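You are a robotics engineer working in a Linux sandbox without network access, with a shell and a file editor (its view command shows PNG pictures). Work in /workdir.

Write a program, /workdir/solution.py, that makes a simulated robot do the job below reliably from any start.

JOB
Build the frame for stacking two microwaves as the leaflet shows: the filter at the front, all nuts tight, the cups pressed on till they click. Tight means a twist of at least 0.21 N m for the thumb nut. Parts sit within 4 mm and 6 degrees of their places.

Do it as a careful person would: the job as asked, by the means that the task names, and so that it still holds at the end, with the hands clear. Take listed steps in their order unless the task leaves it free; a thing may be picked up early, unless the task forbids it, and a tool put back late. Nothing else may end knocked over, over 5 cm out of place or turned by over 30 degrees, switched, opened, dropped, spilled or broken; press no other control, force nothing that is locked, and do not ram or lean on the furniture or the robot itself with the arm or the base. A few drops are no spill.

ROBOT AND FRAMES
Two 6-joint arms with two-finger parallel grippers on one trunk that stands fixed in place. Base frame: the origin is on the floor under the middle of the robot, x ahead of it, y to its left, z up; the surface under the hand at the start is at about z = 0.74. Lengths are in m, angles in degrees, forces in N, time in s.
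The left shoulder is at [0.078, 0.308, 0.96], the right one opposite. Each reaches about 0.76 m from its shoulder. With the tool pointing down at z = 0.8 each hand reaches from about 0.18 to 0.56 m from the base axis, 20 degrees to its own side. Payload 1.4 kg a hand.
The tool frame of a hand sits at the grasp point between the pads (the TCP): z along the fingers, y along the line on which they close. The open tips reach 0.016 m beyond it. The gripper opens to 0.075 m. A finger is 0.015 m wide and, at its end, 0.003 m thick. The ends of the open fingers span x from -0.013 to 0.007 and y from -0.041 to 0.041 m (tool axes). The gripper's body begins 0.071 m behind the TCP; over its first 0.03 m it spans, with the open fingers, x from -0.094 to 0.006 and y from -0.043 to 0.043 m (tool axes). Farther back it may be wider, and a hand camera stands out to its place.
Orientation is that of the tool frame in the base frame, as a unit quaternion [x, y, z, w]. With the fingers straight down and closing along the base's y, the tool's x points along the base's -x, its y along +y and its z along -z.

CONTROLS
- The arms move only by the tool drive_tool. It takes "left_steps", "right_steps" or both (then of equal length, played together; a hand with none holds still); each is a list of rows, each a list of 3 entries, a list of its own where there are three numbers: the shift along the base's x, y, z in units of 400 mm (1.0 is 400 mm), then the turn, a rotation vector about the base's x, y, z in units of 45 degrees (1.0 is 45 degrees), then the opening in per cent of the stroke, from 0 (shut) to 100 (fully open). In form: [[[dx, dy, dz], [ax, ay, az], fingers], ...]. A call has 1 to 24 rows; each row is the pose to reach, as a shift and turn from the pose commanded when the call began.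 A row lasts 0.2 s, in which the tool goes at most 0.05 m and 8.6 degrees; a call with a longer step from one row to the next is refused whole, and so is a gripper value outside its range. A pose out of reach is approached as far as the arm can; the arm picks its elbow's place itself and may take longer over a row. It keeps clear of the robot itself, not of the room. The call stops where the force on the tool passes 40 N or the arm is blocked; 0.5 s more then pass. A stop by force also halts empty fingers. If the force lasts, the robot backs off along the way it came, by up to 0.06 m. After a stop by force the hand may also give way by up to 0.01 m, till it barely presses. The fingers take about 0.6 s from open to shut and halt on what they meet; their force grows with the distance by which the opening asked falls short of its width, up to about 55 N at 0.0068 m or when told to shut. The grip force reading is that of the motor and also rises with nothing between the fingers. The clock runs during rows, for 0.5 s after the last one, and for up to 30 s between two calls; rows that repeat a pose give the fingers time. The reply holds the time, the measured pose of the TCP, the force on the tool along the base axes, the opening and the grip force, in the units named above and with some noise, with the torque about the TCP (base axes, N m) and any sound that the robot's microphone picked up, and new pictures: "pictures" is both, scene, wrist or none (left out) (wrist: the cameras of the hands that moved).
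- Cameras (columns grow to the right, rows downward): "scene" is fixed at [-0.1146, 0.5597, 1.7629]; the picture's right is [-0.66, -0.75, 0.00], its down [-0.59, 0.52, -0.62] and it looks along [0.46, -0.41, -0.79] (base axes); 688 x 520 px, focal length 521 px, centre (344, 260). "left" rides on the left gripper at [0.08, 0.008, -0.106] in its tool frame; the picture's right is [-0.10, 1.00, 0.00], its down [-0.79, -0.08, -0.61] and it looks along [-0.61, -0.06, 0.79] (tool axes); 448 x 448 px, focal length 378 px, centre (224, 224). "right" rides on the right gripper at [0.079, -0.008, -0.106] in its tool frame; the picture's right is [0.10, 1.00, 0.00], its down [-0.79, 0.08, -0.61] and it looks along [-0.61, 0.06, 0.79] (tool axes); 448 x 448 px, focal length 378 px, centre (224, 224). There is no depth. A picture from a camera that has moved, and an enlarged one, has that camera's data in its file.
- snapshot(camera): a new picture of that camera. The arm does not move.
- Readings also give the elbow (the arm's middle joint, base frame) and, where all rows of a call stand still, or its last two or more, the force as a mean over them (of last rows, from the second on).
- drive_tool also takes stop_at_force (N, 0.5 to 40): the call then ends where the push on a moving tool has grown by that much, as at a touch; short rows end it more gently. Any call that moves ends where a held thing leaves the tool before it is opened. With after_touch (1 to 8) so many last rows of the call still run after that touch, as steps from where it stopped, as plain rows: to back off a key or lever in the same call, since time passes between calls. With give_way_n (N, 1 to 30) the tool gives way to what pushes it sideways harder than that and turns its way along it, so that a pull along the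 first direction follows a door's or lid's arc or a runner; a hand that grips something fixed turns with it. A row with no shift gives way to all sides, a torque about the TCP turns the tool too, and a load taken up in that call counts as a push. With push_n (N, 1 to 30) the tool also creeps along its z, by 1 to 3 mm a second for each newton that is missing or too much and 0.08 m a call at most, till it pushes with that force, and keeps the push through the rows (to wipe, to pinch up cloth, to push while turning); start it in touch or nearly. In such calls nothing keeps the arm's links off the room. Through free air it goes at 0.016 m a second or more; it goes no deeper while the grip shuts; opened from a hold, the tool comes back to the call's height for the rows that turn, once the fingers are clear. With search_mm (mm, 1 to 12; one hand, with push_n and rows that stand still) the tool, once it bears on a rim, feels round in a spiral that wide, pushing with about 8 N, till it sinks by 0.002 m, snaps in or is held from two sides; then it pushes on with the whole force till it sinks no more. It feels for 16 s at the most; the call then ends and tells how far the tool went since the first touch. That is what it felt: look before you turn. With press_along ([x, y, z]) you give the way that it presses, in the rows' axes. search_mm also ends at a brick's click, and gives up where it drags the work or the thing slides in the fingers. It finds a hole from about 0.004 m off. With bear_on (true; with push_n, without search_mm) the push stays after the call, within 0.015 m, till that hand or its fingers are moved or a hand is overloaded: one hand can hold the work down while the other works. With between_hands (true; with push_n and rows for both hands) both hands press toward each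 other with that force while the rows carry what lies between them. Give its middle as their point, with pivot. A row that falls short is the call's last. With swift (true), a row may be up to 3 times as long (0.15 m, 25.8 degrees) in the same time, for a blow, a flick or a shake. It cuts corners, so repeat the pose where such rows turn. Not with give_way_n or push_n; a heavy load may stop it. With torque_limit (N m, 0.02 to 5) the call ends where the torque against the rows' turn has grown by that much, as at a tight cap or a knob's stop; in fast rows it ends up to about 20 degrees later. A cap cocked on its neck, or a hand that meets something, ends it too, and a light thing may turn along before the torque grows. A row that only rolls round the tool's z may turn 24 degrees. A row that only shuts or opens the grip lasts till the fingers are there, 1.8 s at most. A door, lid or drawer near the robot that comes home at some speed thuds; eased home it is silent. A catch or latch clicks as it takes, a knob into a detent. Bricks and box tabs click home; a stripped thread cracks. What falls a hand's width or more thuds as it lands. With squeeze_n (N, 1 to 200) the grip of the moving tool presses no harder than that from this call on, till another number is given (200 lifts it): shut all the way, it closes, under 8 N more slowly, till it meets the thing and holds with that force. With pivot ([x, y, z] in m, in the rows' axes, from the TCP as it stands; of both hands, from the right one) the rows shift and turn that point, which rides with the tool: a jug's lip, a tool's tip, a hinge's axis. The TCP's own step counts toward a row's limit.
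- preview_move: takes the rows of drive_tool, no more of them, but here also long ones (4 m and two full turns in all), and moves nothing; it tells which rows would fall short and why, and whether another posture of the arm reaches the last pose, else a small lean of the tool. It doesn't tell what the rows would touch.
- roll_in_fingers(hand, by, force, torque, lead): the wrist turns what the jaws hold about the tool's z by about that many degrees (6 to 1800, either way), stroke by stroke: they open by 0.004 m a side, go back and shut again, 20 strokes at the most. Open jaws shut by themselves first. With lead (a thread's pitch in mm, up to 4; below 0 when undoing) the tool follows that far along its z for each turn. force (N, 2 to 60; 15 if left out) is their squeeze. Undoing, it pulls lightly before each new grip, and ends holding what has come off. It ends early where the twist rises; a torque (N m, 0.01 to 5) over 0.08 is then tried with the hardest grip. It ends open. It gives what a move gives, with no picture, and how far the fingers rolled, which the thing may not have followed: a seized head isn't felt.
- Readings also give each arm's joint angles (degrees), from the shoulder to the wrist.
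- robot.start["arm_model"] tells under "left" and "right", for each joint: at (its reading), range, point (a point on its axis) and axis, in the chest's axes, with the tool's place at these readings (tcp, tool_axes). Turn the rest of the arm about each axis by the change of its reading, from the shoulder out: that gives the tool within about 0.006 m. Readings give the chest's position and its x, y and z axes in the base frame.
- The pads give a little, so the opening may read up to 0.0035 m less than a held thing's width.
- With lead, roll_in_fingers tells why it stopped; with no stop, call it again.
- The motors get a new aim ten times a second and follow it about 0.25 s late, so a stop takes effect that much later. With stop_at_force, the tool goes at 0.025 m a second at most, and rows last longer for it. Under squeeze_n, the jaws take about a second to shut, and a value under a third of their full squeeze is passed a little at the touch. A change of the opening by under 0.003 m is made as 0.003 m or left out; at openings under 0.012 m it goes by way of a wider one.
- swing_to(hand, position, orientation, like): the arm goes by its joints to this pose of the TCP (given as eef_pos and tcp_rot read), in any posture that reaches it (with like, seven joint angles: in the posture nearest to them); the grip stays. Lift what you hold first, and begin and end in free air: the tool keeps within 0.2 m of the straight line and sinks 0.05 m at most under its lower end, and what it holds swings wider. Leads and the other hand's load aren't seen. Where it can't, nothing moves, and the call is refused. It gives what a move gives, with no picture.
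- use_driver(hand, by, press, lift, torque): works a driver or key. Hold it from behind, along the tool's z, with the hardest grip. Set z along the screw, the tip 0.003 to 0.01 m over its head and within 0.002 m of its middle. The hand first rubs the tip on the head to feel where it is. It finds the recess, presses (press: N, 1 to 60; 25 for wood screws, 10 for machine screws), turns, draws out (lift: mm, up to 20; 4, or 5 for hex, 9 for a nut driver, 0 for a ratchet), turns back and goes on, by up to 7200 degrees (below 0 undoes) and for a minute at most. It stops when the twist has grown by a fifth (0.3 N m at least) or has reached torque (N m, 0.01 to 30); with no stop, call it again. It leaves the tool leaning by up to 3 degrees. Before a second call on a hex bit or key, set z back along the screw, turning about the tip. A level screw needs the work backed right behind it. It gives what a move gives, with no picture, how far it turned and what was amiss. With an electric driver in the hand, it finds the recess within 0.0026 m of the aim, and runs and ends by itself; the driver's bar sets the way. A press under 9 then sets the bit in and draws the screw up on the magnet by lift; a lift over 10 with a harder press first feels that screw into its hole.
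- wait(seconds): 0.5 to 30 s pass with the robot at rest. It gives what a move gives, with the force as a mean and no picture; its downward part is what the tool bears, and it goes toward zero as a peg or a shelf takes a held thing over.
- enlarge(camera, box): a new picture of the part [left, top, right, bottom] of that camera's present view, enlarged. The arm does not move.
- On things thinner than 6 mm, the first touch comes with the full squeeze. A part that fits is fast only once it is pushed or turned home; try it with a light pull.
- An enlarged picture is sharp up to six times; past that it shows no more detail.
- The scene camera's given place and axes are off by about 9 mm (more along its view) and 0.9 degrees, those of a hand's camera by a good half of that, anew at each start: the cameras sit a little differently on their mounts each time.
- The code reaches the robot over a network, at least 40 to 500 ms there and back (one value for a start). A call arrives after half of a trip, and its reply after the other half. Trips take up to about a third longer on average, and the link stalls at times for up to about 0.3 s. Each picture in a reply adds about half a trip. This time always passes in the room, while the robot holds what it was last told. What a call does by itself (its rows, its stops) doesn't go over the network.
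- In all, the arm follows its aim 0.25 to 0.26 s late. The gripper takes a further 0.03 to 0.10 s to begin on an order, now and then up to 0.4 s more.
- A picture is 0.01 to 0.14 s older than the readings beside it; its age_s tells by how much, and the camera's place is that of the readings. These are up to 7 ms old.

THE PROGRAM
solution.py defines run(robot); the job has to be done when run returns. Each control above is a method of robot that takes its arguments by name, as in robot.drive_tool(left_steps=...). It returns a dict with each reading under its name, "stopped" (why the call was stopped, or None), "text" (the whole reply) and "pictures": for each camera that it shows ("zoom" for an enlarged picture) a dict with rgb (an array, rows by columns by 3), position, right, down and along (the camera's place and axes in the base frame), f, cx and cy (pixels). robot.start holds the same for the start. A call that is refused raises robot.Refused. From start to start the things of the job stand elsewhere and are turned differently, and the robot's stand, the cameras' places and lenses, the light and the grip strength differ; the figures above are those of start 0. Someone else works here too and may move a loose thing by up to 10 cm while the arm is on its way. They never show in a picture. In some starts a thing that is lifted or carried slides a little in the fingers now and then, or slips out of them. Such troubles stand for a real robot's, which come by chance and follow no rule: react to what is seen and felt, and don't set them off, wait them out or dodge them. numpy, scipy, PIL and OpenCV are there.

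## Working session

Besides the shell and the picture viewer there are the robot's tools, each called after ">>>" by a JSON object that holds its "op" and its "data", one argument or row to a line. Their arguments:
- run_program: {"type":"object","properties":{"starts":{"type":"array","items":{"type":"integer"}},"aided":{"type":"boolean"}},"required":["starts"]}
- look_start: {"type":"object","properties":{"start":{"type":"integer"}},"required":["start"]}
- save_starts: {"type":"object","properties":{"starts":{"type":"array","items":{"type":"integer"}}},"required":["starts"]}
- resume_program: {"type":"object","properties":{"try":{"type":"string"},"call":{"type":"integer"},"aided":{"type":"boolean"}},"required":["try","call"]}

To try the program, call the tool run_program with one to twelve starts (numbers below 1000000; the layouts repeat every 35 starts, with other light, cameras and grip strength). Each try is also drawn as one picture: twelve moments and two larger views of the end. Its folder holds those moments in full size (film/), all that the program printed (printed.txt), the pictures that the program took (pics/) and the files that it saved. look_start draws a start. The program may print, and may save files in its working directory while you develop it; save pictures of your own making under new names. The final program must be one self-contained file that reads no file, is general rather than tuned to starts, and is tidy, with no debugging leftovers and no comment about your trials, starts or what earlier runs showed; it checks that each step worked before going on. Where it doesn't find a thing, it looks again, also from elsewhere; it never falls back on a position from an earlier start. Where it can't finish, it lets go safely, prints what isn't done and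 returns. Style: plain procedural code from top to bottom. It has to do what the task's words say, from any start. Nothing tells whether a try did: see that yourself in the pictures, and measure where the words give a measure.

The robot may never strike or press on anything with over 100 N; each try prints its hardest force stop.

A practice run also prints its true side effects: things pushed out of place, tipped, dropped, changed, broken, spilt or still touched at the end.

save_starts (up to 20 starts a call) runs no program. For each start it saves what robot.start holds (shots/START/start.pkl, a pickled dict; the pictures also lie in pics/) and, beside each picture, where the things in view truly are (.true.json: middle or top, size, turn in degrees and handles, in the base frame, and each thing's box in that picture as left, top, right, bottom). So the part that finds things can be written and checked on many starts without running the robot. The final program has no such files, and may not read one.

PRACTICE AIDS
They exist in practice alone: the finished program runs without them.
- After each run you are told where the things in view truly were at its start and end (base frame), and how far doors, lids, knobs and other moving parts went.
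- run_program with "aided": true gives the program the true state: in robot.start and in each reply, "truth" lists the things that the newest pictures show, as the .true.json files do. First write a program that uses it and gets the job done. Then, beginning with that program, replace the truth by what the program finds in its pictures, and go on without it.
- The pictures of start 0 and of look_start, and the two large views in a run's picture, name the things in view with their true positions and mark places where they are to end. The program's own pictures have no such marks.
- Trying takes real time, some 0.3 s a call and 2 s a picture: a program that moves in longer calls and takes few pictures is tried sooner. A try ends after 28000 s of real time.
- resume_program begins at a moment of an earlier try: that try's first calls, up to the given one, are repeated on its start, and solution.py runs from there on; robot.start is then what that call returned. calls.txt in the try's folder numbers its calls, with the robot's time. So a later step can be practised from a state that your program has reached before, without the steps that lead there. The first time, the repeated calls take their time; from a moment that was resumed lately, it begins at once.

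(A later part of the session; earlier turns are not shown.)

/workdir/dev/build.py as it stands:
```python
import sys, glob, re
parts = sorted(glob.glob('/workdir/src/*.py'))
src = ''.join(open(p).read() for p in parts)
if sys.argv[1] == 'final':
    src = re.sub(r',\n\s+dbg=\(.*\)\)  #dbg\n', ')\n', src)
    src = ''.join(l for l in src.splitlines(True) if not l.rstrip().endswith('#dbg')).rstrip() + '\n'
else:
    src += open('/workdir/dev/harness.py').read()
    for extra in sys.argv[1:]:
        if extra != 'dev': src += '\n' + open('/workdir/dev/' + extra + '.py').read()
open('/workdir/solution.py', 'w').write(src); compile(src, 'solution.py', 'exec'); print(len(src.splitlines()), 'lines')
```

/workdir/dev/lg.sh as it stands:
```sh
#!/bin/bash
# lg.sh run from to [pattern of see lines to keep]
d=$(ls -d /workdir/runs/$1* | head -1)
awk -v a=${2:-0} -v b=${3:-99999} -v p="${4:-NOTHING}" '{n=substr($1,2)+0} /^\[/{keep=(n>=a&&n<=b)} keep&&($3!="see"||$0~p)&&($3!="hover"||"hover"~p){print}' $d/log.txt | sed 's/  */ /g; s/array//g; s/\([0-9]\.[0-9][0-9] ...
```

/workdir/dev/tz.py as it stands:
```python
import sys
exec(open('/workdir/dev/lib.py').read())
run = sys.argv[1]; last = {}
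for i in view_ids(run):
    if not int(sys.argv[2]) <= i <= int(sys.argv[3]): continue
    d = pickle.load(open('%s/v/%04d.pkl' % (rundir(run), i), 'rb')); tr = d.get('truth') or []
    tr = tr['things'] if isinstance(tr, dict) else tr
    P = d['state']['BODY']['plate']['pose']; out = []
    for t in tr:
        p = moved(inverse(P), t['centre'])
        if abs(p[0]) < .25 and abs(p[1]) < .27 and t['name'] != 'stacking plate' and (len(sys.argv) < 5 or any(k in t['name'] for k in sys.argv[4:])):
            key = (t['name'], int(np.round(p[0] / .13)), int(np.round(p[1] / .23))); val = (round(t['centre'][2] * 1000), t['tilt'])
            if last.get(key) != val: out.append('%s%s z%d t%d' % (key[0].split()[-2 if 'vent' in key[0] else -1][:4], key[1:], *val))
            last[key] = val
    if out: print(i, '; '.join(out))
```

```bash
cd /workdir; python3 dev/build.py dev && python3 dev/smoke.py | grep -v "in top"; df -h /workdir | tail -1
```

```text
2768 lines
unused: ['json', 'truths']
start ok [0.24   0.4927 0.975 ] [0.2403, 0.4937, 0.9767]
/dev/vda        252G  9.8G   72G  12% /
```

>>> {"op": "run_program", "data": {
  "starts": [43,47,45,49,51,50,52,54,35,36,37,38],
  "aided": true
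}}

```text
start 43: the program ran to its end; ended at 2365 s after 1075 calls; force stops 0; side effects: none; picture: runs/052_start43/film.png
truly, at the start (base frame, m): stacking plate middle [0.477, 0.05, 0.781], turned -89.0 degrees; air filter middle [0.272, -0.027, 0.772], turned -87.0 degrees; short vent panel middle [0.525, 0.439, 0.772], turned 0.0 degrees; top rail middle [0.534, 0.364, 0.768], turned -90.0 degrees; rear stop middle [0.709, 0.533, 0.764], turned -145.0 degrees; corner pillar middle [0.315, 0.603, 0.773], turned 104.0 degrees; corner pillar middle [0.324, 0.459, 0.765], turned -28.0 degrees; long vent panel middle [0.713, 0.064, 0.772], turned -89.0 degrees; short vent panel middle [0.609, -0.339, 0.772], turned -1.0 degrees; top rail middle [0.618, -0.264, 0.768], turned -91.0 degrees; rear stop middle [0.521, -0.534, 0.764], turned 1.0 degrees; corner pillar middle [0.685, -0.465, 0.765], turned 71.0 degrees; corner pillar middle [0.353, -0.548, 0.765], turned -164.0 degrees; thumb nut middle [0.364, 0.67, 0.755], turned -6.0 degrees; foot cup middle [0.506, 0.621, 0.757], turned -102.0 degrees; thumb nut middle [0.43, 0.64, 0.756], turned -134.0 degrees
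truly, at the end (base frame, m): stacking plate middle [0.477, 0.05, 0.781], turned -89.0 degrees; air filter middle [0.346, 0.047, 0.768], turned -89.0 degrees; short vent panel middle [0.474, 0.281, 0.768], turned 1.0 degrees; top rail middle [0.488, 0.279, 0.802], turned -89.0 degrees; rear stop middle [0.691, 0.282, 0.819], turned -90.0 degrees; corner pillar middle [0.344, 0.278, 0.769], turned 91.0 degrees; corner pillar middle [0.604, 0.282, 0.769], turned 1.0 degrees; long vent panel middle [0.607, 0.053, 0.768], turned -89.0 degrees; short vent panel middle [0.479, -0.179, 0.768], turned 1.0 degrees; top rail middle [0.494, -0.18, 0.802], turned -89.0 degrees; rear stop middle [0.697, -0.178, 0.819], turned 91.0 degrees; corner pillar middle [0.609, -0.178, 0.769], turned 90.0 degrees; corner pillar middle [0.35, -0.182, 0.769], turned -178.0 degrees; thumb nut middle [0.344, 0.279, 0.811], turned -32.0 degrees; foot cup middle [0.295, 0.277, 0.813], turned -96.0 degrees; thumb nut middle [0.604, 0.282, 0.811], turned 173.0 degrees
The frame is built.

start 47: the program ran to its end; ended at 2632 s after 1275 calls; force stops 0; side effects: none; picture: runs/052_start47/film.png
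truly, at the start (base frame, m): stacking plate middle [0.49, 0.092, 0.781], turned -88.0 degrees; air filter middle [0.267, 0.011, 0.772], turned -92.0 degrees; short vent panel middle [0.469, 0.492, 0.772], turned 1.0 degrees; top rail middle [0.478, 0.417, 0.768], turned -89.0 degrees; rear stop middle [0.546, 0.557, 0.772], turned -27.0 degrees; corner pillar middle [0.326, 0.775, 0.765], turned 120.0 degrees; corner pillar middle [0.511, 0.732, 0.765], turned 46.0 degrees; long vent panel middle [0.717, 0.067, 0.772], turned -92.0 degrees; short vent panel middle [0.504, -0.295, 0.772], turned -1.0 degrees; top rail middle [0.514, -0.22, 0.768], turned -91.0 degrees; rear stop middle [0.441, -0.526, 0.764], turned -141.0 degrees; corner pillar middle [0.503, -0.545, 0.765], turned 13.0 degrees; corner pillar middle [0.72, -0.464, 0.765], turned 8.0 degrees; thumb nut middle [0.275, 0.635, 0.755], turned -165.0 degrees; foot cup middle [0.454, 0.628, 0.757], turned -89.0 degrees; thumb nut middle [0.374, 0.64, 0.755], turned 36.0 degrees
truly, at the end (base frame, m): stacking plate middle [0.49, 0.092, 0.781], turned -88.0 degrees; air filter middle [0.36, 0.088, 0.768], turned -88.0 degrees; top rail middle [0.496, 0.321, 0.802], turned -88.0 degrees; rear stop middle [0.653, 0.58, 0.747], turned -50.0 degrees; corner pillar middle [0.612, 0.326, 0.769], turned 3.0 degrees; long vent panel middle [0.621, 0.096, 0.768], turned -88.0 degrees; short vent panel middle [0.496, -0.139, 0.768], turned 2.0 degrees; top rail middle [0.512, -0.138, 0.802], turned -88.0 degrees; rear stop middle [0.441, -0.526, 0.764], turned -141.0 degrees; corner pillar middle [0.367, -0.142, 0.769], turned 1.0 degrees; corner pillar middle [0.628, -0.134, 0.769], turned 2.0 degrees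; foot cup middle [0.601, 0.505, 0.788], turned -45.0 degrees; thumb nut middle [0.612, 0.326, 0.811], turned 9.0 degrees; foot cup middle [0.645, 0.484, 0.793], turned -27.0 degrees; thumb nut middle [0.367, -0.142, 0.811], turned 109.0 degrees; foot cup middle [0.663, 0.327, 0.813], turned 163.0 degrees

start 45: the program ran to its end; ended at 2192 s after 1040 calls; force stops 0; side effects: none; picture: runs/052_start45/film.png
truly, at the start (base frame, m): stacking plate middle [0.45, 0.002, 0.781], turned -88.0 degrees; air filter middle [0.212, -0.039, 0.772], turned -89.0 degrees; short vent panel middle [0.35, 0.402, 0.772], turned -2.0 degrees; top rail middle [0.356, 0.326, 0.768], turned -92.0 degrees; rear stop middle [0.513, 0.551, 0.772], turned 173.0 degrees; corner pillar middle [0.355, 0.637, 0.765], turned -99.0 degrees; corner pillar middle [0.283, 0.635, 0.765], turned 124.0 degrees; long vent panel middle [0.674, 0.0, 0.772], turned -89.0 degrees; short vent panel middle [0.43, -0.388, 0.772], turned 0.0 degrees; top rail middle [0.439, -0.313, 0.768], turned -90.0 degrees; rear stop middle [0.603, -0.572, 0.772], turned -170.0 degrees; corner pillar middle [0.336, -0.67, 0.765], turned 170.0 degrees; corner pillar middle [0.226, -0.394, 0.765], turned 11.0 degrees; thumb nut middle [0.298, 0.537, 0.755], turned -90.0 degrees; foot cup middle [0.453, 0.54, 0.757], turned -90.0 degrees; thumb nut middle [0.363, 0.537, 0.755], turned -90.0 degrees
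truly, at the end (base frame, m): stacking plate middle [0.45, 0.002, 0.781], turned -88.0 degrees; air filter middle [0.32, -0.004, 0.768], turned -88.0 degrees; short vent panel middle [0.44, 0.232, 0.768], turned 2.0 degrees; top rail middle [0.455, 0.231, 0.802], turned -88.0 degrees; rear stop middle [0.658, 0.239, 0.819], turned 93.0 degrees; corner pillar middle [0.571, 0.237, 0.769], turned -87.0 degrees; long vent panel middle [0.581, 0.007, 0.768], turned -88.0 degrees; short vent panel middle [0.458, -0.229, 0.768], turned 2.0 degrees; top rail middle [0.474, -0.228, 0.802], turned -88.0 degrees; rear stop middle [0.677, -0.22, 0.819], turned -88.0 degrees; corner pillar middle [0.329, -0.234, 0.769], turned -178.0 degrees; corner pillar middle [0.59, -0.223, 0.769], turned 93.0 degrees; thumb nut middle [0.57, 0.237, 0.811], turned 125.0 degrees; foot cup middle [0.621, 0.238, 0.813], turned -105.0 degrees; thumb nut middle [0.33, -0.234, 0.811], turned -103.0 degrees; foot cup middle [0.641, -0.221, 0.813], turned -93.0 degrees
The frame is built.

start 49: the program ran to its end; ended at 2680 s after 1198 calls; force stops 0; side effects: stack nut3 on the floor; picture: runs/052_start49/film.png
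truly, at the start (base frame, m): stacking plate middle [0.43, 0.112, 0.781], turned -92.0 degrees; air filter middle [0.205, 0.096, 0.772], turned -89.0 degrees; short vent panel middle [0.438, 0.5, 0.772], turned 0.0 degrees; top rail middle [0.446, 0.425, 0.768], turned -90.0 degrees; rear stop middle [0.686, 0.557, 0.764], turned -38.0 degrees; corner pillar middle [0.245, 0.566, 0.77], turned -141.0 degrees; corner pillar middle [0.4, 0.733, 0.765], turned -144.0 degrees; long vent panel middle [0.638, 0.145, 0.772], turned -94.0 degrees; short vent panel middle [0.395, -0.292, 0.772], turned -7.0 degrees; top rail middle [0.413, -0.219, 0.768], turned -97.0 degrees; rear stop middle [0.487, -0.577, 0.764], turned 104.0 degrees; corner pillar middle [0.487, -0.383, 0.773], turned -150.0 degrees; corner pillar middle [0.391, -0.563, 0.765], turned -97.0 degrees; thumb nut middle [0.302, 0.643, 0.755], turned -95.0 degrees; foot cup middle [0.457, 0.633, 0.757], turned -95.0 degrees; thumb nut middle [0.367, 0.637, 0.755], turned -95.0 degrees
truly, at the end (base frame, m): stacking plate middle [0.43, 0.112, 0.781], turned -92.0 degrees; air filter middle [0.3, 0.116, 0.768], turned -92.0 degrees; short vent panel middle [0.439, 0.342, 0.768], turned -2.0 degrees; top rail middle [0.452, 0.341, 0.802], turned -92.0 degrees; rear stop middle [0.686, 0.557, 0.764], turned -38.0 degrees; corner pillar middle [0.568, 0.339, 0.769], turned -92.0 degrees; corner pillar middle [0.308, 0.346, 0.769], turned -91.0 degrees; long vent panel middle [0.561, 0.109, 0.768], turned -92.0 degrees; top rail middle [0.437, -0.118, 0.802], turned -92.0 degrees; rear stop middle [0.487, -0.577, 0.764], turned 104.0 degrees; thumb nut middle [0.308, 0.347, 0.811], turned -130.0 degrees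; foot cup middle [0.457, 0.633, 0.757], turned -95.0 degrees; thumb nut middle [0.568, 0.338, 0.811], turned 155.0 degrees; foot cup middle [0.435, 0.56, 0.757], turned 119.0 degrees; foot cup middle [0.584, -0.372, 0.757], turned -88.0 degrees; thumb nut middle [0.553, -0.122, 0.811], turned 127.0 degrees

start 51: the program ran to its end; ended at 2127 s after 922 calls; force stops 0; side effects: none; picture: runs/052_start51/film.png
truly, at the start (base frame, m): stacking plate middle [0.374, -0.004, 0.781], turned -91.0 degrees; short vent panel middle [0.499, 0.393, 0.772], turned 0.0 degrees; top rail middle [0.507, 0.318, 0.768], turned -90.0 degrees; corner pillar middle [0.223, 0.347, 0.765], turned -120.0 degrees; corner pillar middle [0.602, 0.469, 0.765], turned 166.0 degrees; long vent panel middle [0.613, -0.015, 0.772], turned -84.0 degrees; short vent panel middle [0.36, -0.402, 0.772], turned -3.0 degrees; top rail middle [0.373, -0.327, 0.768], turned -93.0 degrees; rear stop middle [0.389, -0.608, 0.764], turned -138.0 degrees; corner pillar middle [0.174, -0.529, 0.765], turned -63.0 degrees; corner pillar middle [0.484, -0.587, 0.769], turned -125.0 degrees; thumb nut middle [0.248, 0.537, 0.755], turned -90.0 degrees; foot cup middle [0.403, 0.54, 0.757], turned -90.0 degrees; thumb nut middle [0.313, 0.537, 0.755], turned -90.0 degrees; foot cup middle [0.403, 0.47, 0.757], turned -90.0 degrees; thumb nut middle [0.248, -0.537, 0.755], turned -90.0 degrees
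truly, at the end (base frame, m): stacking plate middle [0.375, -0.004, 0.781], turned -91.0 degrees; air filter middle [0.245, -0.002, 0.768], turned -90.0 degrees; short vent panel middle [0.376, 0.226, 0.768], turned 0.0 degrees; top rail middle [0.391, 0.226, 0.802], turned -90.0 degrees; rear stop middle [0.594, 0.224, 0.819], turned -91.0 degrees; corner pillar middle [0.507, 0.224, 0.769], turned 180.0 degrees; corner pillar middle [0.247, 0.227, 0.769], turned 89.0 degrees; long vent panel middle [0.505, -0.005, 0.768], turned -90.0 degrees; short vent panel middle [0.372, -0.235, 0.768], turned -1.0 degrees; top rail middle [0.386, -0.234, 0.802], turned -90.0 degrees; rear stop middle [0.589, -0.236, 0.819], turned -89.0 degrees; corner pillar middle [0.503, -0.236, 0.769], turned -91.0 degrees; corner pillar middle [0.242, -0.233, 0.769], turned -1.0 degrees; thumb nut middle [0.247, 0.227, 0.811], turned -142.0 degrees; foot cup middle [0.198, 0.228, 0.813], turned -71.0 degrees; thumb nut middle [0.507, 0.225, 0.811], turned -30.0 degrees
The frame is built.

start 50: the program ran to its end; ended at 2470 s after 1001 calls; force stops 0; side effects: none; picture: runs/052_start50/film.png
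truly, at the start (base frame, m): stacking plate middle [0.429, -0.091, 0.781], turned -92.0 degrees; air filter middle [0.208, -0.093, 0.772], turned -92.0 degrees; short vent panel middle [0.438, 0.3, 0.772], turned 0.0 degrees; top rail middle [0.447, 0.225, 0.768], turned -90.0 degrees; rear stop middle [0.581, 0.377, 0.772], turned 141.0 degrees; corner pillar middle [0.613, 0.463, 0.77], turned 42.0 degrees; corner pillar middle [0.211, 0.329, 0.765], turned 93.0 degrees; long vent panel middle [0.668, -0.094, 0.772], turned -97.0 degrees; short vent panel middle [0.412, -0.488, 0.772], turned -2.0 degrees; top rail middle [0.423, -0.413, 0.768], turned -92.0 degrees; rear stop middle [0.596, -0.556, 0.758], turned -3.0 degrees; corner pillar middle [0.455, -0.728, 0.765], turned -148.0 degrees; corner pillar middle [0.611, -0.483, 0.765], turned 171.0 degrees; thumb nut middle [0.304, 0.453, 0.751], turned 93.0 degrees; foot cup middle [0.512, 0.479, 0.757], turned -13.0 degrees; thumb nut middle [0.424, 0.457, 0.756], turned 1.0 degrees
truly, at the end (base frame, m): stacking plate middle [0.429, -0.091, 0.781], turned -92.0 degrees; air filter middle [0.3, -0.085, 0.768], turned -92.0 degrees; short vent panel middle [0.438, 0.138, 0.768], turned -2.0 degrees; top rail middle [0.453, 0.137, 0.802], turned -92.0 degrees; rear stop middle [0.656, 0.128, 0.819], turned 87.0 degrees; corner pillar middle [0.309, 0.144, 0.769], turned -92.0 degrees; corner pillar middle [0.569, 0.133, 0.769], turned 178.0 degrees; long vent panel middle [0.559, -0.096, 0.768], turned -92.0 degrees; short vent panel middle [0.419, -0.322, 0.768], turned -2.0 degrees; top rail middle [0.434, -0.322, 0.802], turned -92.0 degrees; rear stop middle [0.636, -0.329, 0.819], turned 87.0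 degrees; corner pillar middle [0.29, -0.316, 0.769], turned 176.0 degrees; corner pillar middle [0.55, -0.327, 0.769], turned 179.0 degrees; thumb nut middle [0.309, 0.144, 0.811], turned 116.0 degrees; foot cup middle [0.26, 0.145, 0.813], turned -29.0 degrees; thumb nut middle [0.569, 0.133, 0.811], turned -47.0 degrees
The frame is built.

start 52: the program ran to its end; ended at 2318 s after 1028 calls; force stops 0; side effects: none; picture: runs/052_start52/film.png
truly, at the start (base frame, m): stacking plate middle [0.434, 0.096, 0.781], turned -92.0 degrees; air filter middle [0.206, 0.058, 0.772], turned -91.0 degrees; short vent panel middle [0.41, 0.499, 0.772], turned 0.0 degrees; top rail middle [0.418, 0.424, 0.768], turned -90.0 degrees; rear stop middle [0.214, 0.567, 0.764], turned 29.0 degrees; corner pillar middle [0.718, 0.495, 0.765], turned -157.0 degrees; long vent panel middle [0.665, 0.08, 0.772], turned -89.0 degrees; short vent panel middle [0.44, -0.297, 0.772], turned -1.0 degrees; top rail middle [0.45, -0.222, 0.768], turned -91.0 degrees; rear stop middle [0.642, -0.321, 0.764], turned -50.0 degrees; corner pillar middle [0.24, -0.304, 0.765], turned 2.0 degrees; corner pillar middle [0.341, -0.513, 0.765], turned 166.0 degrees; thumb nut middle [0.312, 0.632, 0.755], turned -89.0 degrees; foot cup middle [0.442, 0.646, 0.757], turned 111.0 degrees; thumb nut middle [0.377, 0.633, 0.755], turned -89.0 degrees; foot cup middle [0.454, 0.567, 0.757], turned -178.0 degrees
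truly, at the end (base frame, m): stacking plate middle [0.434, 0.096, 0.781], turned -92.0 degrees; air filter middle [0.304, 0.102, 0.768], turned -93.0 degrees; short vent panel middle [0.444, 0.326, 0.768], turned -2.0 degrees; top rail middle [0.458, 0.324, 0.802], turned -92.0 degrees; rear stop middle [0.66, 0.316, 0.819], turned -93.0 degrees; corner pillar middle [0.314, 0.331, 0.769], turned -2.0 degrees; corner pillar middle [0.573, 0.32, 0.769], turned 178.0 degrees; long vent panel middle [0.564, 0.091, 0.768], turned -92.0 degrees; short vent panel middle [0.423, -0.134, 0.768], turned -2.0 degrees; top rail middle [0.439, -0.135, 0.802], turned -92.0 degrees; rear stop middle [0.641, -0.144, 0.819], turned -93.0 degrees; corner pillar middle [0.554, -0.139, 0.769], turned -92.0 degrees; thumb nut middle [0.314, 0.331, 0.811], turned -118.0 degrees; foot cup middle [0.265, 0.332, 0.813], turned 121.0 degrees; thumb nut middle [0.573, 0.32, 0.811], turned -128.0 degrees; foot cup middle [0.624, 0.317, 0.813], turned 174.0 degrees
The frame is built.

start 54: the program ran to its end; ended at 2625 s after 1095 calls; force stops 0; side effects: none; picture: runs/052_start54/film.png
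truly, at the start (base frame, m): stacking plate middle [0.449, -0.041, 0.781], turned -88.0 degrees; air filter middle [0.216, -0.039, 0.772], turned -92.0 degrees; short vent panel middle [0.452, 0.359, 0.772], turned -1.0 degrees; top rail middle [0.459, 0.284, 0.768], turned -91.0 degrees; rear stop middle [0.526, 0.569, 0.747], turned -6.0 degrees; corner pillar middle [0.255, 0.358, 0.765], turned 60.0 degrees; corner pillar middle [0.445, 0.567, 0.765], turned 24.0 degrees; long vent panel middle [0.678, -0.009, 0.772], turned -90.0 degrees; short vent panel middle [0.454, -0.442, 0.772], turned 0.0 degrees; top rail middle [0.462, -0.367, 0.768], turned -90.0 degrees; rear stop middle [0.375, -0.673, 0.764], turned -155.0 degrees; corner pillar middle [0.278, -0.448, 0.765], turned -178.0 degrees; corner pillar middle [0.553, -0.634, 0.77], turned -23.0 degrees; thumb nut middle [0.298, 0.487, 0.755], turned -90.0 degrees; foot cup middle [0.441, 0.503, 0.757], turned 82.0 degrees; thumb nut middle [0.363, 0.487, 0.755], turned -90.0 degrees
truly, at the end (base frame, m): stacking plate middle [0.449, -0.041, 0.781], turned -88.0 degrees; air filter middle [0.318, -0.044, 0.768], turned -88.0 degrees; short vent panel middle [0.44, 0.19, 0.768], turned 2.0 degrees; top rail middle [0.455, 0.189, 0.802], turned -88.0 degrees; rear stop middle [0.658, 0.197, 0.819], turned -88.0 degrees; corner pillar middle [0.571, 0.194, 0.769], turned 2.0 degrees; corner pillar middle [0.31, 0.185, 0.769], turned 2.0 degrees; long vent panel middle [0.58, -0.037, 0.768], turned -88.0 degrees; short vent panel middle [0.456, -0.27, 0.768], turned 2.0 degrees; top rail middle [0.472, -0.271, 0.802], turned -88.0 degrees; rear stop middle [0.674, -0.263, 0.819], turned -88.0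 degrees; corner pillar middle [0.588, -0.266, 0.769], turned -88.0 degrees; thumb nut middle [0.311, 0.185, 0.811], turned -127.0 degrees; foot cup middle [0.262, 0.182, 0.813], turned 82.0 degrees; thumb nut middle [0.571, 0.194, 0.811], turned -121.0 degrees; foot cup middle [0.622, 0.195, 0.813], turned 175.0 degrees
The frame is built.

start 35: the program ran to its end; ended at 2218 s after 999 calls; force stops 1, the hardest at 40 N; side effects: none; picture: runs/052_start35/film.png
truly, at the start (base frame, m): stacking plate middle [0.495, 0.011, 0.781], turned -89.0 degrees; air filter middle [0.263, 0.022, 0.772], turned -94.0 degrees; short vent panel middle [0.488, 0.4, 0.772], turned 0.0 degrees; top rail middle [0.496, 0.325, 0.768], turned -90.0 degrees; rear stop middle [0.444, 0.513, 0.772], turned -13.0 degrees; corner pillar middle [0.484, 0.642, 0.765], turned 26.0 degrees; corner pillar middle [0.642, 0.498, 0.765], turned -77.0 degrees; long vent panel middle [0.706, -0.014, 0.772], turned -93.0 degrees; short vent panel middle [0.506, -0.382, 0.772], turned -2.0 degrees; top rail middle [0.518, -0.307, 0.768], turned -92.0 degrees; rear stop middle [0.259, -0.616, 0.764], turned -58.0 degrees; corner pillar middle [0.284, -0.382, 0.765], turned 95.0 degrees; corner pillar middle [0.461, -0.655, 0.765], turned 165.0 degrees; thumb nut middle [0.318, 0.565, 0.755], turned -48.0 degrees; foot cup middle [0.502, 0.556, 0.757], turned -90.0 degrees; thumb nut middle [0.394, 0.55, 0.755], turned 10.0 degrees
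truly, at the end (base frame, m): stacking plate middle [0.495, 0.011, 0.781], turned -89.0 degrees; air filter middle [0.365, 0.006, 0.768], turned -88.0 degrees; top rail middle [0.503, 0.24, 0.802], turned -88.0 degrees; rear stop middle [0.705, 0.246, 0.819], turned -88.0 degrees; corner pillar middle [0.359, 0.237, 0.769], turned 2.0 degrees; corner pillar middle [0.619, 0.244, 0.769], turned -87.0 degrees; long vent panel middle [0.625, 0.013, 0.768], turned -89.0 degrees; short vent panel middle [0.5, -0.22, 0.768], turned 1.0 degrees; top rail middle [0.514, -0.22, 0.802], turned -88.0 degrees; rear stop middle [0.717, -0.214, 0.819], turned 92.0 degrees; corner pillar middle [0.631, -0.216, 0.769], turned -178.0 degrees; corner pillar middle [0.371, -0.223, 0.769], turned -180.0 degrees; thumb nut middle [0.359, 0.237, 0.811], turned -75.0 degrees; foot cup middle [0.31, 0.235, 0.813], turned -96.0 degrees; thumb nut middle [0.619, 0.244, 0.811], turned -15.0 degrees; foot cup middle [0.669, 0.245, 0.813], turned -85.0 degrees
The frame is built.

start 36: the program ran to its end; ended at 2803 s after 1036 calls; force stops 0; side effects: none; picture: runs/052_start36/film.png
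truly, at the start (base frame, m): stacking plate middle [0.438, 0.003, 0.781], turned -86.0 degrees; air filter middle [0.215, 0.063, 0.772], turned -95.0 degrees; short vent panel middle [0.492, 0.398, 0.772], turned -2.0 degrees; top rail middle [0.497, 0.322, 0.768], turned -92.0 degrees; rear stop middle [0.77, 0.434, 0.764], turned 3.0 degrees; corner pillar middle [0.219, 0.579, 0.765], turned -117.0 degrees; corner pillar middle [0.315, 0.467, 0.773], turned 24.0 degrees; long vent panel middle [0.662, -0.039, 0.772], turned -92.0 degrees; short vent panel middle [0.466, -0.396, 0.772], turned -2.0 degrees; top rail middle [0.478, -0.321, 0.768], turned -92.0 degrees; rear stop middle [0.222, -0.556, 0.764], turned -29.0 degrees; corner pillar middle [0.489, -0.636, 0.765], turned -14.0 degrees; corner pillar middle [0.311, -0.641, 0.765], turned -34.0 degrees; thumb nut middle [0.298, 0.537, 0.755], turned -90.0 degrees; foot cup middle [0.442, 0.543, 0.757], turned 24.0 degrees; thumb nut middle [0.369, 0.555, 0.755], turned 13.0 degrees
truly, at the end (base frame, m): stacking plate middle [0.438, 0.003, 0.781], turned -86.0 degrees; air filter middle [0.308, -0.005, 0.768], turned -86.0 degrees; top rail middle [0.438, 0.233, 0.802], turned -86.0 degrees; rear stop middle [0.64, 0.246, 0.819], turned -86.0 degrees; corner pillar middle [0.293, 0.224, 0.769], turned -86.0 degrees; corner pillar middle [0.553, 0.241, 0.769], turned 94.0 degrees; long vent panel middle [0.569, 0.011, 0.768], turned -86.0 degrees; short vent panel middle [0.452, -0.228, 0.768], turned 4.0 degrees; top rail middle [0.467, -0.227, 0.802], turned -86.0 degrees; rear stop middle [0.67, -0.213, 0.819], turned -87.0 degrees; corner pillar middle [0.583, -0.219, 0.769], turned 4.0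 degrees; corner pillar middle [0.323, -0.236, 0.769], turned 4.0 degrees; thumb nut middle [0.553, 0.241, 0.811], turned -90.0 degrees; foot cup middle [0.245, 0.22, 0.813], turned 22.0 degrees; foot cup middle [0.604, 0.244, 0.813], turned -122.0 degrees; thumb nut middle [0.323, -0.235, 0.811], turned 118.0 degrees
The frame is built.

start 37: the program ran to its end; ended at 2012 s after 937 calls; force stops 0; side effects: none; picture: runs/052_start37/film.png
truly, at the start (base frame, m): stacking plate middle [0.449, -0.008, 0.781], turned -90.0 degrees; air filter middle [0.212, -0.106, 0.772], turned -91.0 degrees; short vent panel middle [0.395, 0.383, 0.772], turned 3.0 degrees; top rail middle [0.408, 0.308, 0.768], turned -87.0 degrees; rear stop middle [0.695, 0.276, 0.764], turned -124.0 degrees; corner pillar middle [0.24, 0.462, 0.765], turned -68.0 degrees; corner pillar middle [0.35, 0.683, 0.765], turned -157.0 degrees; long vent panel middle [0.666, 0.004, 0.772], turned -80.0 degrees; short vent panel middle [0.487, -0.41, 0.772], turned -2.0 degrees; top rail middle [0.498, -0.335, 0.768], turned -92.0 degrees; rear stop middle [0.597, -0.553, 0.764], turned -91.0 degrees; corner pillar middle [0.275, -0.642, 0.765], turned -1.0 degrees; corner pillar middle [0.686, -0.455, 0.765], turned 177.0 degrees; thumb nut middle [0.362, 0.559, 0.755], turned -99.0 degrees; foot cup middle [0.501, 0.544, 0.757], turned -92.0 degrees; thumb nut middle [0.411, 0.545, 0.755], turned -92.0 degrees
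truly, at the end (base frame, m): stacking plate middle [0.449, -0.008, 0.781], turned -90.0 degrees; short vent panel middle [0.448, 0.221, 0.768], turned 0.0 degrees; top rail middle [0.463, 0.221, 0.802], turned -90.0 degrees; rear stop middle [0.666, 0.222, 0.819], turned -90.0 degrees; corner pillar middle [0.578, 0.222, 0.769], turned -178.0 degrees; long vent panel middle [0.578, -0.007, 0.768], turned -90.0 degrees; short vent panel middle [0.449, -0.239, 0.768], turned 0.0 degrees; top rail middle [0.464, -0.239, 0.802], turned -90.0 degrees; rear stop middle [0.666, -0.238, 0.819], turned -90.0 degrees; corner pillar middle [0.579, -0.237, 0.769], turned -180.0 degrees; thumb nut middle [0.578, 0.222, 0.811], turned -108.0 degrees; foot cup middle [0.629, 0.222, 0.813], turned -132.0 degrees; foot cup middle [0.63, -0.238, 0.813], turned -144.0 degrees; thumb nut middle [0.579, -0.238, 0.811], turned -108.0 degrees; parts board middle [0.408, -0.505, 0.749], turned -90.0 degrees; rail rest middle [0.398, 0.338, 0.751], turned -87.0 degrees
The frame is built.

start 38: the program ran to its end; ended at 2331 s after 1108 calls; force stops 0; side effects: none; picture: runs/052_start38/film.png
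truly, at the start (base frame, m): stacking plate middle [0.45, 0.118, 0.781], turned -91.0 degrees; air filter middle [0.217, 0.097, 0.772], turned -94.0 degrees; short vent panel middle [0.439, 0.502, 0.772], turned -1.0 degrees; top rail middle [0.446, 0.427, 0.768], turned -91.0 degrees; rear stop middle [0.534, 0.652, 0.772], turned -46.0 degrees; corner pillar middle [0.233, 0.554, 0.765], turned -104.0 degrees; corner pillar middle [0.331, 0.759, 0.765], turned -15.0 degrees; long vent panel middle [0.67, 0.14, 0.772], turned -89.0 degrees; short vent panel middle [0.465, -0.281, 0.772], turned -3.0 degrees; top rail middle [0.477, -0.207, 0.768], turned -93.0 degrees; rear stop middle [0.313, -0.279, 0.747], turned 168.0 degrees; corner pillar middle [0.359, -0.519, 0.765], turned 147.0 degrees; corner pillar middle [0.748, -0.264, 0.765], turned 10.0 degrees; thumb nut middle [0.311, 0.645, 0.755], turned -91.0 degrees; foot cup middle [0.446, 0.658, 0.757], turned -127.0 degrees; thumb nut middle [0.376, 0.643, 0.755], turned -91.0 degrees
truly, at the end (base frame, m): stacking plate middle [0.45, 0.118, 0.781], turned -91.0 degrees; air filter middle [0.32, 0.121, 0.768], turned -91.0 degrees; top rail middle [0.467, 0.347, 0.802], turned -91.0 degrees; rear stop middle [0.67, 0.345, 0.819], turned -91.0 degrees; corner pillar middle [0.583, 0.347, 0.769], turned -89.0 degrees; corner pillar middle [0.323, 0.35, 0.769], turned -1.0 degrees; long vent panel middle [0.581, 0.117, 0.768], turned -91.0 degrees; short vent panel middle [0.447, -0.112, 0.768], turned -1.0 degrees; top rail middle [0.462, -0.113, 0.802], turned -91.0 degrees; rear stop middle [0.665, -0.115, 0.819], turned 90.0 degrees; corner pillar middle [0.318, -0.11, 0.769], turned -179.0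 degrees; corner pillar middle [0.578, -0.113, 0.769], turned 0.0 degrees; foot cup middle [0.274, 0.349, 0.813], turned -102.0 degrees; thumb nut middle [0.583, 0.347, 0.811], turned -117.0 degrees; foot cup middle [0.634, 0.345, 0.813], turned -114.0 degrees; thumb nut middle [0.318, -0.11, 0.811], turned 141.0 degrees
The frame is built.
```

```bash
cd /workdir; python3 dev/sum.py 052 12 | cut -c1-330; grep -c FOLLOW runs/052*/log.txt; grep "FOLLOW plate\|SLIDE" runs/052*/log.txt | cut -c1-170
```

```text
052_start35 | 20 stop@944 2063s r4352 | 523 R:9 (left): force on tool passed; 523 hand is stopped at nut; 998 ALL DONE ...3
052_start36 | 20 stop@912 2253s r4298 | 922 stop is not between fingers; 934 stop is not where it was; 942 stop is out of reach x4; 1035 ALL DONE ...4
052_start37 | 20 stop@889 1885s r3757 | 936 ALL DONE ...1
052_start38 | 20 stop@1081 2265s r4721 | 78 stop is not where it was; 85 stop is out of reach; 417 filter does not go in x4; 1107 ALL DONE ...4
052_start43 | 20 stop@956 2063s r4246 | 819 cup is not where it was; 981 stop is not where it was; 995 stop is out of reach x2; 1061 stop does not go in; 1074 ALL DONE ...5
052_start45 | 20 stop@1017 2146s r4306 | 548 R:5 (left): held thing left tool; 548 nut slipped out of fingers; 559 nut is not where it was; 573 nut is out of reach; 577 nut is not where it was; 597 nut in hand cannot be made out x3; 610 nut is not where it was; 1039 ALL DONE ...8
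052_start47 | 17 cup@1202 2493s r5427 | 100 pillar does not sit in its place; 168 pillar is not where it was; 290 long vent does not go in; 633 nut is not where it was x2; 944 cup is not where it was x6; 1274 FAILED T; RuntimeError: too many setbacks ...7
052_start49 | 14 nut@636 1513s r2924 | 77 pillar is not where it was; 659 R:6 (right): held thing left too; 659 nut slipped out of fingers; 663 R:heard: thud, thud, thud; 664 nut is not where it was; 735 no nut is to be found x8; 1197 FAILED T; RuntimeError: too many setbacks ...8
052_start50 | 20 stop@937 2273s r4532 | 141 pillar is not where it was; 543 nut is not where it was; 946 stop is not between fingers; 1000 ALL DONE ...4
052_start51 | 20 stop@898 2074s r3730 | 852 stop is not between fingers; 921 ALL DONE ...2
052_start52 | 20 stop@978 2191s r4496 | 84 pillar is not between fingers; 110 pillar is not where it was; 397 filter does not go in; 1027 ALL DONE ...4
052_start54 | 20 stop@1060 2528s r4959 | 884 cup is not where it was; 1094 ALL DONE ...2
runs/052_start35/log.txt:35
runs/052_start36/log.txt:43
runs/052_start37/log.txt:29
runs/052_start38/log.txt:49
runs/052_start43/log.txt:53
runs/052_start45/log.txt:35
runs/052_start47/log.txt:30
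runs/052_start49/log.txt:37
runs/052_start50/log.txt:36
runs/052_start51/log.txt:25
runs/052_start52/log.txt:38
runs/052_start54/log.txt:41
runs/052_start51/log.txt:[632 1437s] FOLLOW plate 12.0 0.87 n 854 sur 1.7 (1.10 0.62 0.35 | 0.08 -0.14 -0.09)
runs/052_start52/log.txt:[679 1426s] FOLLOW plate 12.0 0.79 n 609 sur 1.5 (-0.89 0.69 0.88 | -0.01 -0.03 -0.17)
```

```bash
cd /workdir; cp -r src /tmp/src052; bash dev/lg.sh 052_start49 636 670 nut | cut -c1-220 | head -60
```

```text
[636 1513s] CHECKPOINT 14 nut real 2924
[636 1513s] grasp nut 1 24 0.9 ('right', 'steep 7', 29, 'lean 0', ([-1., 0., 14.]), ([-24., 39., 104., 31., 90., -14.]))
[638 1519s] see 0638 right nut 1 OK sup 0.78 n 87 sur 1.9 (-0.54 -0.67 -2.39 | -6.80 -10.39 7.73) new ['1.06', '0.97', '0.88'] share 1.00 seen 1.00 be
[638 1519s] grasp nut 1 24 0.5 ('right', 'steep 6', 29, 'lean 0', ([-0., 0., 14.]), ([-24., 40., 102., 32., 92., -1.]))
[640 1522s] see 0640 right nut 1 OK sup 0.69 n 86 sur 2.5 (-1.61 -1.04 -2.46 | -18.79 -1.94 5.63) new ['1.05', '0.96', '0.85'] share 1.00 seen 1.00 be
[640 1522s] grasp nut 1 24 0.7 ('right', 'steep 2', 29, 'lean 0', ([-1., -0., 14.]), ([-27., 44., 97., 38., 91., 19.]))
[642 1526s] see 0642 right nut 1 OK sup 0.67 n 87 sur 1.8 (-0.32 -0.72 2.16 | 2.87 11.11 7.99) new ['1.06', '0.98', '0.87'] share 1.00 seen 1.00 besid
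[642 1526s] grasp nut 1 24 0.5 ('right', 'steep 7', 28, 'lean 0', ([-0., 0., 14.]), ([-26., 39., 104., 31., 90., 10.]))
[648 1541s] closed nut 1 30.1 of 27.6 15.8 (-1.52 -0.83 2.28 | 0.21 -0.12 0.37)
[649 1543s] lifted [-5.17 1.85 -6.43] [-0.88 -0.35 -2.58] [ 1.4 -1.5 -1.7]
[650 1544s] see 0650 right nut 1 OK sup 0.75 n 102 sur 3.2 (0.69 0.42 -0.27 | 4.74 18.86 5.39) rank 1
[652 1549s] FOLLOW right 150.0 0.96 n 296 sur 3.7 (-0.61 -1.01 1.53 | 0.21 0.12 0.20)
[652 1549s] see 0652 right nut 1 OK sup 0.77 n 93 sur 1.4 (-0.11 -0.01 0.45 | 0.57 0.87 -0.57) rank 0
[654 1553s] see 0654 right nut 1 OK sup 0.79 n 92 sur 1.0 (0.00 -0.06 0.23 | 0.29 0.01 -0.05) rank 0
[654 1553s] at [[-3.2, -2.0, 18.4]] [-0.4 -0.4 0.5]
[659 1566s] REPLY drive_tool stopped in row 6 (right hand): the held thing left the tool; the commanded pose is now the measured one ['stopped in row 
[659 1566s] SETBACK a nut slipped out of the fingers
[662 1572s] see 0662 right nut 1 OK sup 0.70 n 30 sur 0.9 (-1.39 -0.58 0.29 | -4.04 4.57 1.85) new ['0.76', '0.67', '0.66'] share 0.99 seen 0.83 besid
[662 1572s] grasp nut 1 24 5.5 ('right', 'steep 23', 28, 'lean 0', ([-2., 0., 21.]), ([ 46., 32., 116., 15., 105., 6.]))
[663 1576s] REPLY drive_tool None ['heard: thud, thud, thud']
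[664 1577s] SETBACK a nut is not where it was
[670 1590s] FOLLOW right 150.0 0.89 n 640 sur 1.3 (-1.24 1.54 1.25 | 0.26 0.08 0.13)
```

```bash
cd /workdir; grep -n "CHECKPOINT 1[3-9]\|SETBACK" runs/052_start47/log.txt | cut -c1-120;  bash dev/lg.sh 052_start47 925 1020 cup | cut -c1-240 | head -70
```

```text
101:[100 207s] SETBACK a pillar does not sit in its place
179:[168 364s] SETBACK a pillar is not where it was
340:[290 574s] SETBACK a long vent does not go in
939:[633 1262s] SETBACK a nut is not where it was
967:[677 1342s] SETBACK a nut is not where it was
1077:[749 1524s] CHECKPOINT 13 nut real 3188
1214:[859 1789s] CHECKPOINT 14 nut real 4014
1312:[933 1972s] CHECKPOINT 15 cup real 4490
1322:[944 1995s] SETBACK a cup is not where it was
1344:[952 2012s] SETBACK a cup is not where it was
1364:[960 2027s] SETBACK a cup is not where it was
1481:[1083 2264s] CHECKPOINT 16 cup real 4987
1587:[1202 2493s] CHECKPOINT 17 cup real 5427
1604:[1232 2548s] SETBACK a cup is not where it was
1628:[1240 2568s] SETBACK a cup is not where it was
1656:[1274 2628s] SETBACK a cup is not where it was
[928 1963s] twists 0.06 [0. 0.22 0.24 0.23 0.18 0.15 0.02 0.15 0.32 0.42] 28.29 37.1
[932 1969s] SEATED? nut 2 True [[-0.4, 0.1, 0.0]] 4.80
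[933 1972s] CHECKPOINT 15 cup real 4490
[942 1988s] see 0942 left cup 3 OK sup 0.63 n 46 sur 2.7 (0.38 9.06 -8.85 | -5.74 5.25 -1.38) new ['0.92', '0.89'] share 1.00 seen 1.00 beside 0.00
[942 1988s] grasp cup 3 24 inf None
[942 1988s] grasp cup 3 72 inf None
[944 1995s] see 0944 left cup 3 BAD sup 0.34 n 64 sur 1.2 (-1.27 1.08 -1.65 | -6.51 -4.51 -0.83) new ['0.95', '0.85'] share 1.00 seen 1.00 beside 0.09
[944 1995s] see 0944 left cup 3 BAD sup 0.37 n 68 sur 1.5 (1.58 -1.59 2.58 | -7.99 7.37 -0.94) new ['0.84', '0.83'] share 1.00 seen 1.00 beside 0.08
[944 1995s] see 0944 left cup 3 BAD sup 0.27 n 92 sur 1.7 (4.02 3.83 2.22 | 1.89 9.33 2.45) new ['0.91', '0.76'] share 1.00 seen 1.00 beside 0.19
[944 1995s] see 0944 left cup 3 BAD sup 0.24 n 66 sur 1.8 (-3.21 2.13 0.22 | 6.65 10.47 -3.77) new ['0.89', '0.73'] share 1.00 seen 1.00 beside 0.20
[944 1995s] see 0944 left cup 3 BAD sup 0.25 n 80 sur 0.5 (1.39 0.69 0.17 | 2.92 0.94 -0.01) new ['0.92', '0.80'] share 1.00 seen 1.00 beside 0.06
[944 1995s] see 0944 left cup 3 BAD sup 0.42 n 88 sur 2.4 (0.90 0.61 -0.41 | -2.48 1.81 6.92) 
[944 1995s] SETBACK a cup is not where it was
[946 1998s] see 0946 left cup 3 BAD sup 0.47 n 88 sur 2.3 (-5.09 2.70 6.87 | -5.53 10.03 3.97) new ['0.89', '0.82'] share 1.00 seen 1.00 beside 0.24
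[946 1998s] see 0946 left cup 3 BAD sup 0.35 n 49 sur 1.3 (2.27 -0.51 0.12 | -3.32 8.77 -0.29) new ['0.82', '0.77'] share 1.00 seen 1.00 beside 0.27
[948 2002s] see 0948 left cup 3 BAD sup 0.43 n 69 sur 3.0 (8.50 3.77 10.27 | 8.03 -3.79 1.77) new ['0.93', '0.89'] share 1.00 seen 1.00 beside 0.00
[948 2002s] see 0948 left cup 3 OK sup 0.60 n 48 sur 3.0 (2.08 9.98 -9.48 | -4.72 7.34 -3.89) new ['0.92', '0.83'] share 1.00 seen 1.00 beside 0.00
[948 2002s] see 0948 left cup 4 BAD sup 0.53 n 45 sur 3.3 (1.54 10.22 -11.12 | -8.97 -3.82 4.97) new ['0.87', '0.86'] share 1.00 seen 1.00 beside 0.00
[948 2002s] see 0948 left cup 4 BAD sup 0.59 n 63 sur 1.6 (0.13 -0.49 3.28 | 9.46 -3.85 -3.90) new ['0.86', '0.83'] share 1.00 seen 1.00 beside 0.18
[950 2006s] see 0950 left cup 3 BAD sup 0.39 n 46 sur 1.6 (0.69 3.63 -2.54 | -0.19 0.36 3.39) 
[950 2006s] see 0950 left cup 4 BAD sup 0.90 n 29 sur 0.9 (-1.91 0.95 -0.87 | 5.97 -0.74 -1.36) new ['0.88', '0.84'] share 1.00 seen 0.45 beside 0.14
[950 2006s] grasp cup 3 24 inf None
[950 2006s] grasp cup 3 72 inf None
[952 2012s] see 0952 left cup 3 BAD sup 0.38 n 105 sur 2.4 (-4.07 -0.56 8.52 | -2.87 10.02 5.12) new ['0.84', '0.82'] share 1.00 seen 1.00 beside 0.18
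[952 2012s] see 0952 left cup 3 BAD sup 0.41 n 101 sur 1.6 (1.78 -0.27 5.82 | -0.28 -7.46 3.62) new ['0.87', '0.82'] share 1.00 seen 1.00 beside 0.30
[952 2012s] see 0952 left cup 3 BAD sup 0.31 n 70 sur 1.3 (1.06 -4.58 0.68 | 3.34 6.43 -1.05) new ['0.89', '0.82'] share 1.00 seen 1.00 beside 0.28
[952 2012s] see 0952 left cup 3 BAD sup 0.31 n 68 sur 0.7 (0.23 -2.35 -0.71 | 3.65 1.61 -0.06) new ['0.82', '0.77'] share 1.00 seen 1.00 beside 0.18
[952 2012s] see 0952 left cup 3 BAD sup 0.42 n 73 sur 2.2 (-1.62 -2.60 -3.55 | 0.10 -1.28 3.31) 
[952 2012s] SETBACK a cup is not where it was
[954 2016s] see 0954 left cup 3 BAD sup 0.51 n 93 sur 2.1 (-4.46 3.76 6.68 | -1.77 9.51 1.68) new ['0.84', '0.83'] share 1.00 seen 1.00 beside 0.22
[954 2016s] see 0954 left cup 3 BAD sup 0.59 n 64 sur 3.5 (0.03 11.52 -12.02 | -2.50 7.73 -3.05) new ['0.84', '0.80'] share 1.00 seen 1.00 beside 0.12
[956 2019s] see 0956 left cup 3 BAD sup 0.46 n 71 sur 2.8 (-5.15 -3.44 8.83 | -9.42 7.22 6.14) new ['0.93', '0.89'] share 1.00 seen 1.00 beside 0.03
[956 2019s] see 0956 left cup 3 BAD sup 0.57 n 47 sur 3.3 (3.59 12.52 -10.22 | -2.02 -3.53 -1.28) new ['0.90', '0.85'] share 1.00 seen 1.00 beside 0.0
[956 2019s] see 0956 left cup 3 BAD sup 0.51 n 67 sur 1.7 (-1.75 -4.68 3.28 | -9.52 -1.05 0.13) new ['0.87', '0.86'] share 1.00 seen 1.00 beside 0.03
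[956 2019s] see 0956 left cup 3 BAD sup 0.47 n 66 sur 2.6 (-6.80 -3.12 5.49 | -12.32 7.20 0.76) new ['0.84', '0.84'] share 1.00 seen 1.00 beside 0.09
[956 2019s] see 0956 left cup 3 BAD sup 0.50 n 68 sur 1.9 (-0.20 2.60 2.45 | 11.96 3.35 7.40) new ['0.85', '0.85'] share 1.00 seen 1.00 beside 0.11
[958 2023s] see 0958 left cup 3 OK sup 0.62 n 69 sur 2.3 (2.96 -4.09 4.58 | -1.31 -13.20 7.34) new ['0.88', '0.83'] share 1.00 seen 1.00 beside 0.20
[958 2023s] grasp cup 3 24 2.2 ('left', 'steep 30', 40, 'lean 0', ([-0., 0., 15.]), ([-21., 66., 53., 31., 91., 14.]))
[960 2027s] see 0960 left cup 3 BAD sup 0.29 n 87 sur 1.5 (-3.60 2.48 -1.83 | 6.15 2.47 -6.09) new ['0.77', '0.77'] share 1.00 seen 1.00 beside 0.19
[960 2027s] see 0960 left cup 3 BAD sup 0.25 n 122 sur 2.2 (2.53 1.93 -0.29 | -8.02 14.35 -0.29) new ['0.78', '0.69'] share 1.00 seen 1.00 beside 0.24
[960 2027s] see 0960 left cup 3 BAD sup 0.24 n 138 sur 0.9 (0.41 0.46 -0.39 | 0.40 -1.15 -2.31) 
[960 2027s] SETBACK a cup is not where it was
[964 2034s] see 0964 left cup 3 BAD sup 0.46 n 70 sur 1.4 (-2.06 -2.42 4.93 | -4.35 -2.62 2.08) new ['0.92', '0.89'] share 1.00 seen 1.00 beside 0.05
[964 2034s] see 0964 left cup 3 BAD sup 0.46 n 68 sur 1.8 (-0.67 4.19 5.19 | -1.02 9.05 -1.75) new ['0.90', '0.86'] share 1.00 seen 1.00 beside 0.07
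[964 2034s] see 0964 left cup 3 BAD sup 0.50 n 64 sur 1.1 (1.33 -0.68 2.63 | 6.93 -3.07 -0.46) new ['0.87', '0.87'] share 1.00 seen 1.00 beside 0.17
[964 2034s] see 0964 left cup 3 BAD sup 0.55 n 66 sur 2.2 (-4.96 -3.62 3.90 | -8.55 10.44 2.29) new ['0.87', '0.84'] share 1.00 seen 1.00 beside 0.16
[964 2034s] see 0964 left cup 3 BAD sup 0.49 n 68 sur 1.4 (-1.27 -1.45 4.00 | -4.57 4.50 5.65) new ['0.83', '0.79'] share 1.00 seen 1.00 beside 0.12
[966 2038s] see 0966 left cup 3 BAD sup 0.58 n 71 sur 2.1 (2.92 -5.75 5.51 | -1.88 -10.39 -1.07) new ['0.88', '0.82'] share 1.00 seen 1.00 beside 0.20
[974 2050s] see 0974 left cup 3 BAD sup 0.56 n 57 sur 2.2 (-2.71 -2.41 6.80 | -11.28 3.73 3.17) new ['0.85', '0.83'] share 1.00 seen 1.00 beside 0.09
[976 2054s] see 0976 left cup 3 BAD sup 0.53 n 86 sur 3.0 (1.88 5.58 8.14 | 14.67 8.38 5.74) new ['0.91', '0.90'] share 1.00 seen 1.00 beside 0.14
[976 2054s] see 0976 left cup 3 BAD sup 0.45 n 86 sur 3.0 (6.97 1.94 8.61 | 11.81 -8.32 7.38) new ['0.85', '0.78'] share 1.00 seen 1.00 beside 0.15
[976 2054s] see 0976 left cup 3 BAD sup 0.49 n 76 sur 1.2 (-0.77 3.24 0.91 | 7.86 2.65 1.31) new ['0.87', '0.84'] share 1.00 seen 1.00 beside 0.23
[989 2077s] see 0989 right cup 1 OK sup 0.76 n 93 sur 2.2 (1.09 -0.27 -0.16 | -0.06 -0.13 0.05) 
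[989 2077s] see 0989 right cup 2 OK sup 0.78 n 94 sur 0.9 (-0.07 -0.10 0.01 | 0.01 0.08 0.31) 
[991 2081s] see 0991 right cup 2 OK sup 0.76 n 50 sur 1.3 (0.54 -0.22 0.18 | 0.05 -0.04 0.04) 
[1008 2113s] see 1008 left cup 3 BAD sup 0.57 n 56 sur 2.0 (0.33 5.31 5.37 | 10.15 3.53 0.57) new ['0.86', '0.78'] share 1.00 seen 0.89 beside 0.00
[1019 2134s] see 1019 right cup 1 OK sup 0.79 n 52 sur 2.5 (1.07 -0.14 -0.79 | 0.01 -0.12 0.08) 
```

```bash
cd /workdir; cat dev/show.py; python3 dev/tz.py 052_start47 0 1270 "foot cup" 2>&1 | cut -c1-200 | head -30; python3 dev/show.py 052_start47 3 1 942 944 946 952 960 964
```

```text
import sys
exec(open('/workdir/dev/lib.py').read())
run, cols, sc = sys.argv[1], int(sys.argv[2]), float(sys.argv[3]); imgs = []
for a in sys.argv[4:]:
    ids = [i for i in view_ids(run) if int(a.split('-')[0]) <= i <= int(a.split('-')[-1])]
    for i in ids:
        v = load_view(run, i); imgs.append(overlay(v, many('%s/v/%04d.fit' % (rundir(run), i)), sc))
sheet(imgs, cols)
```

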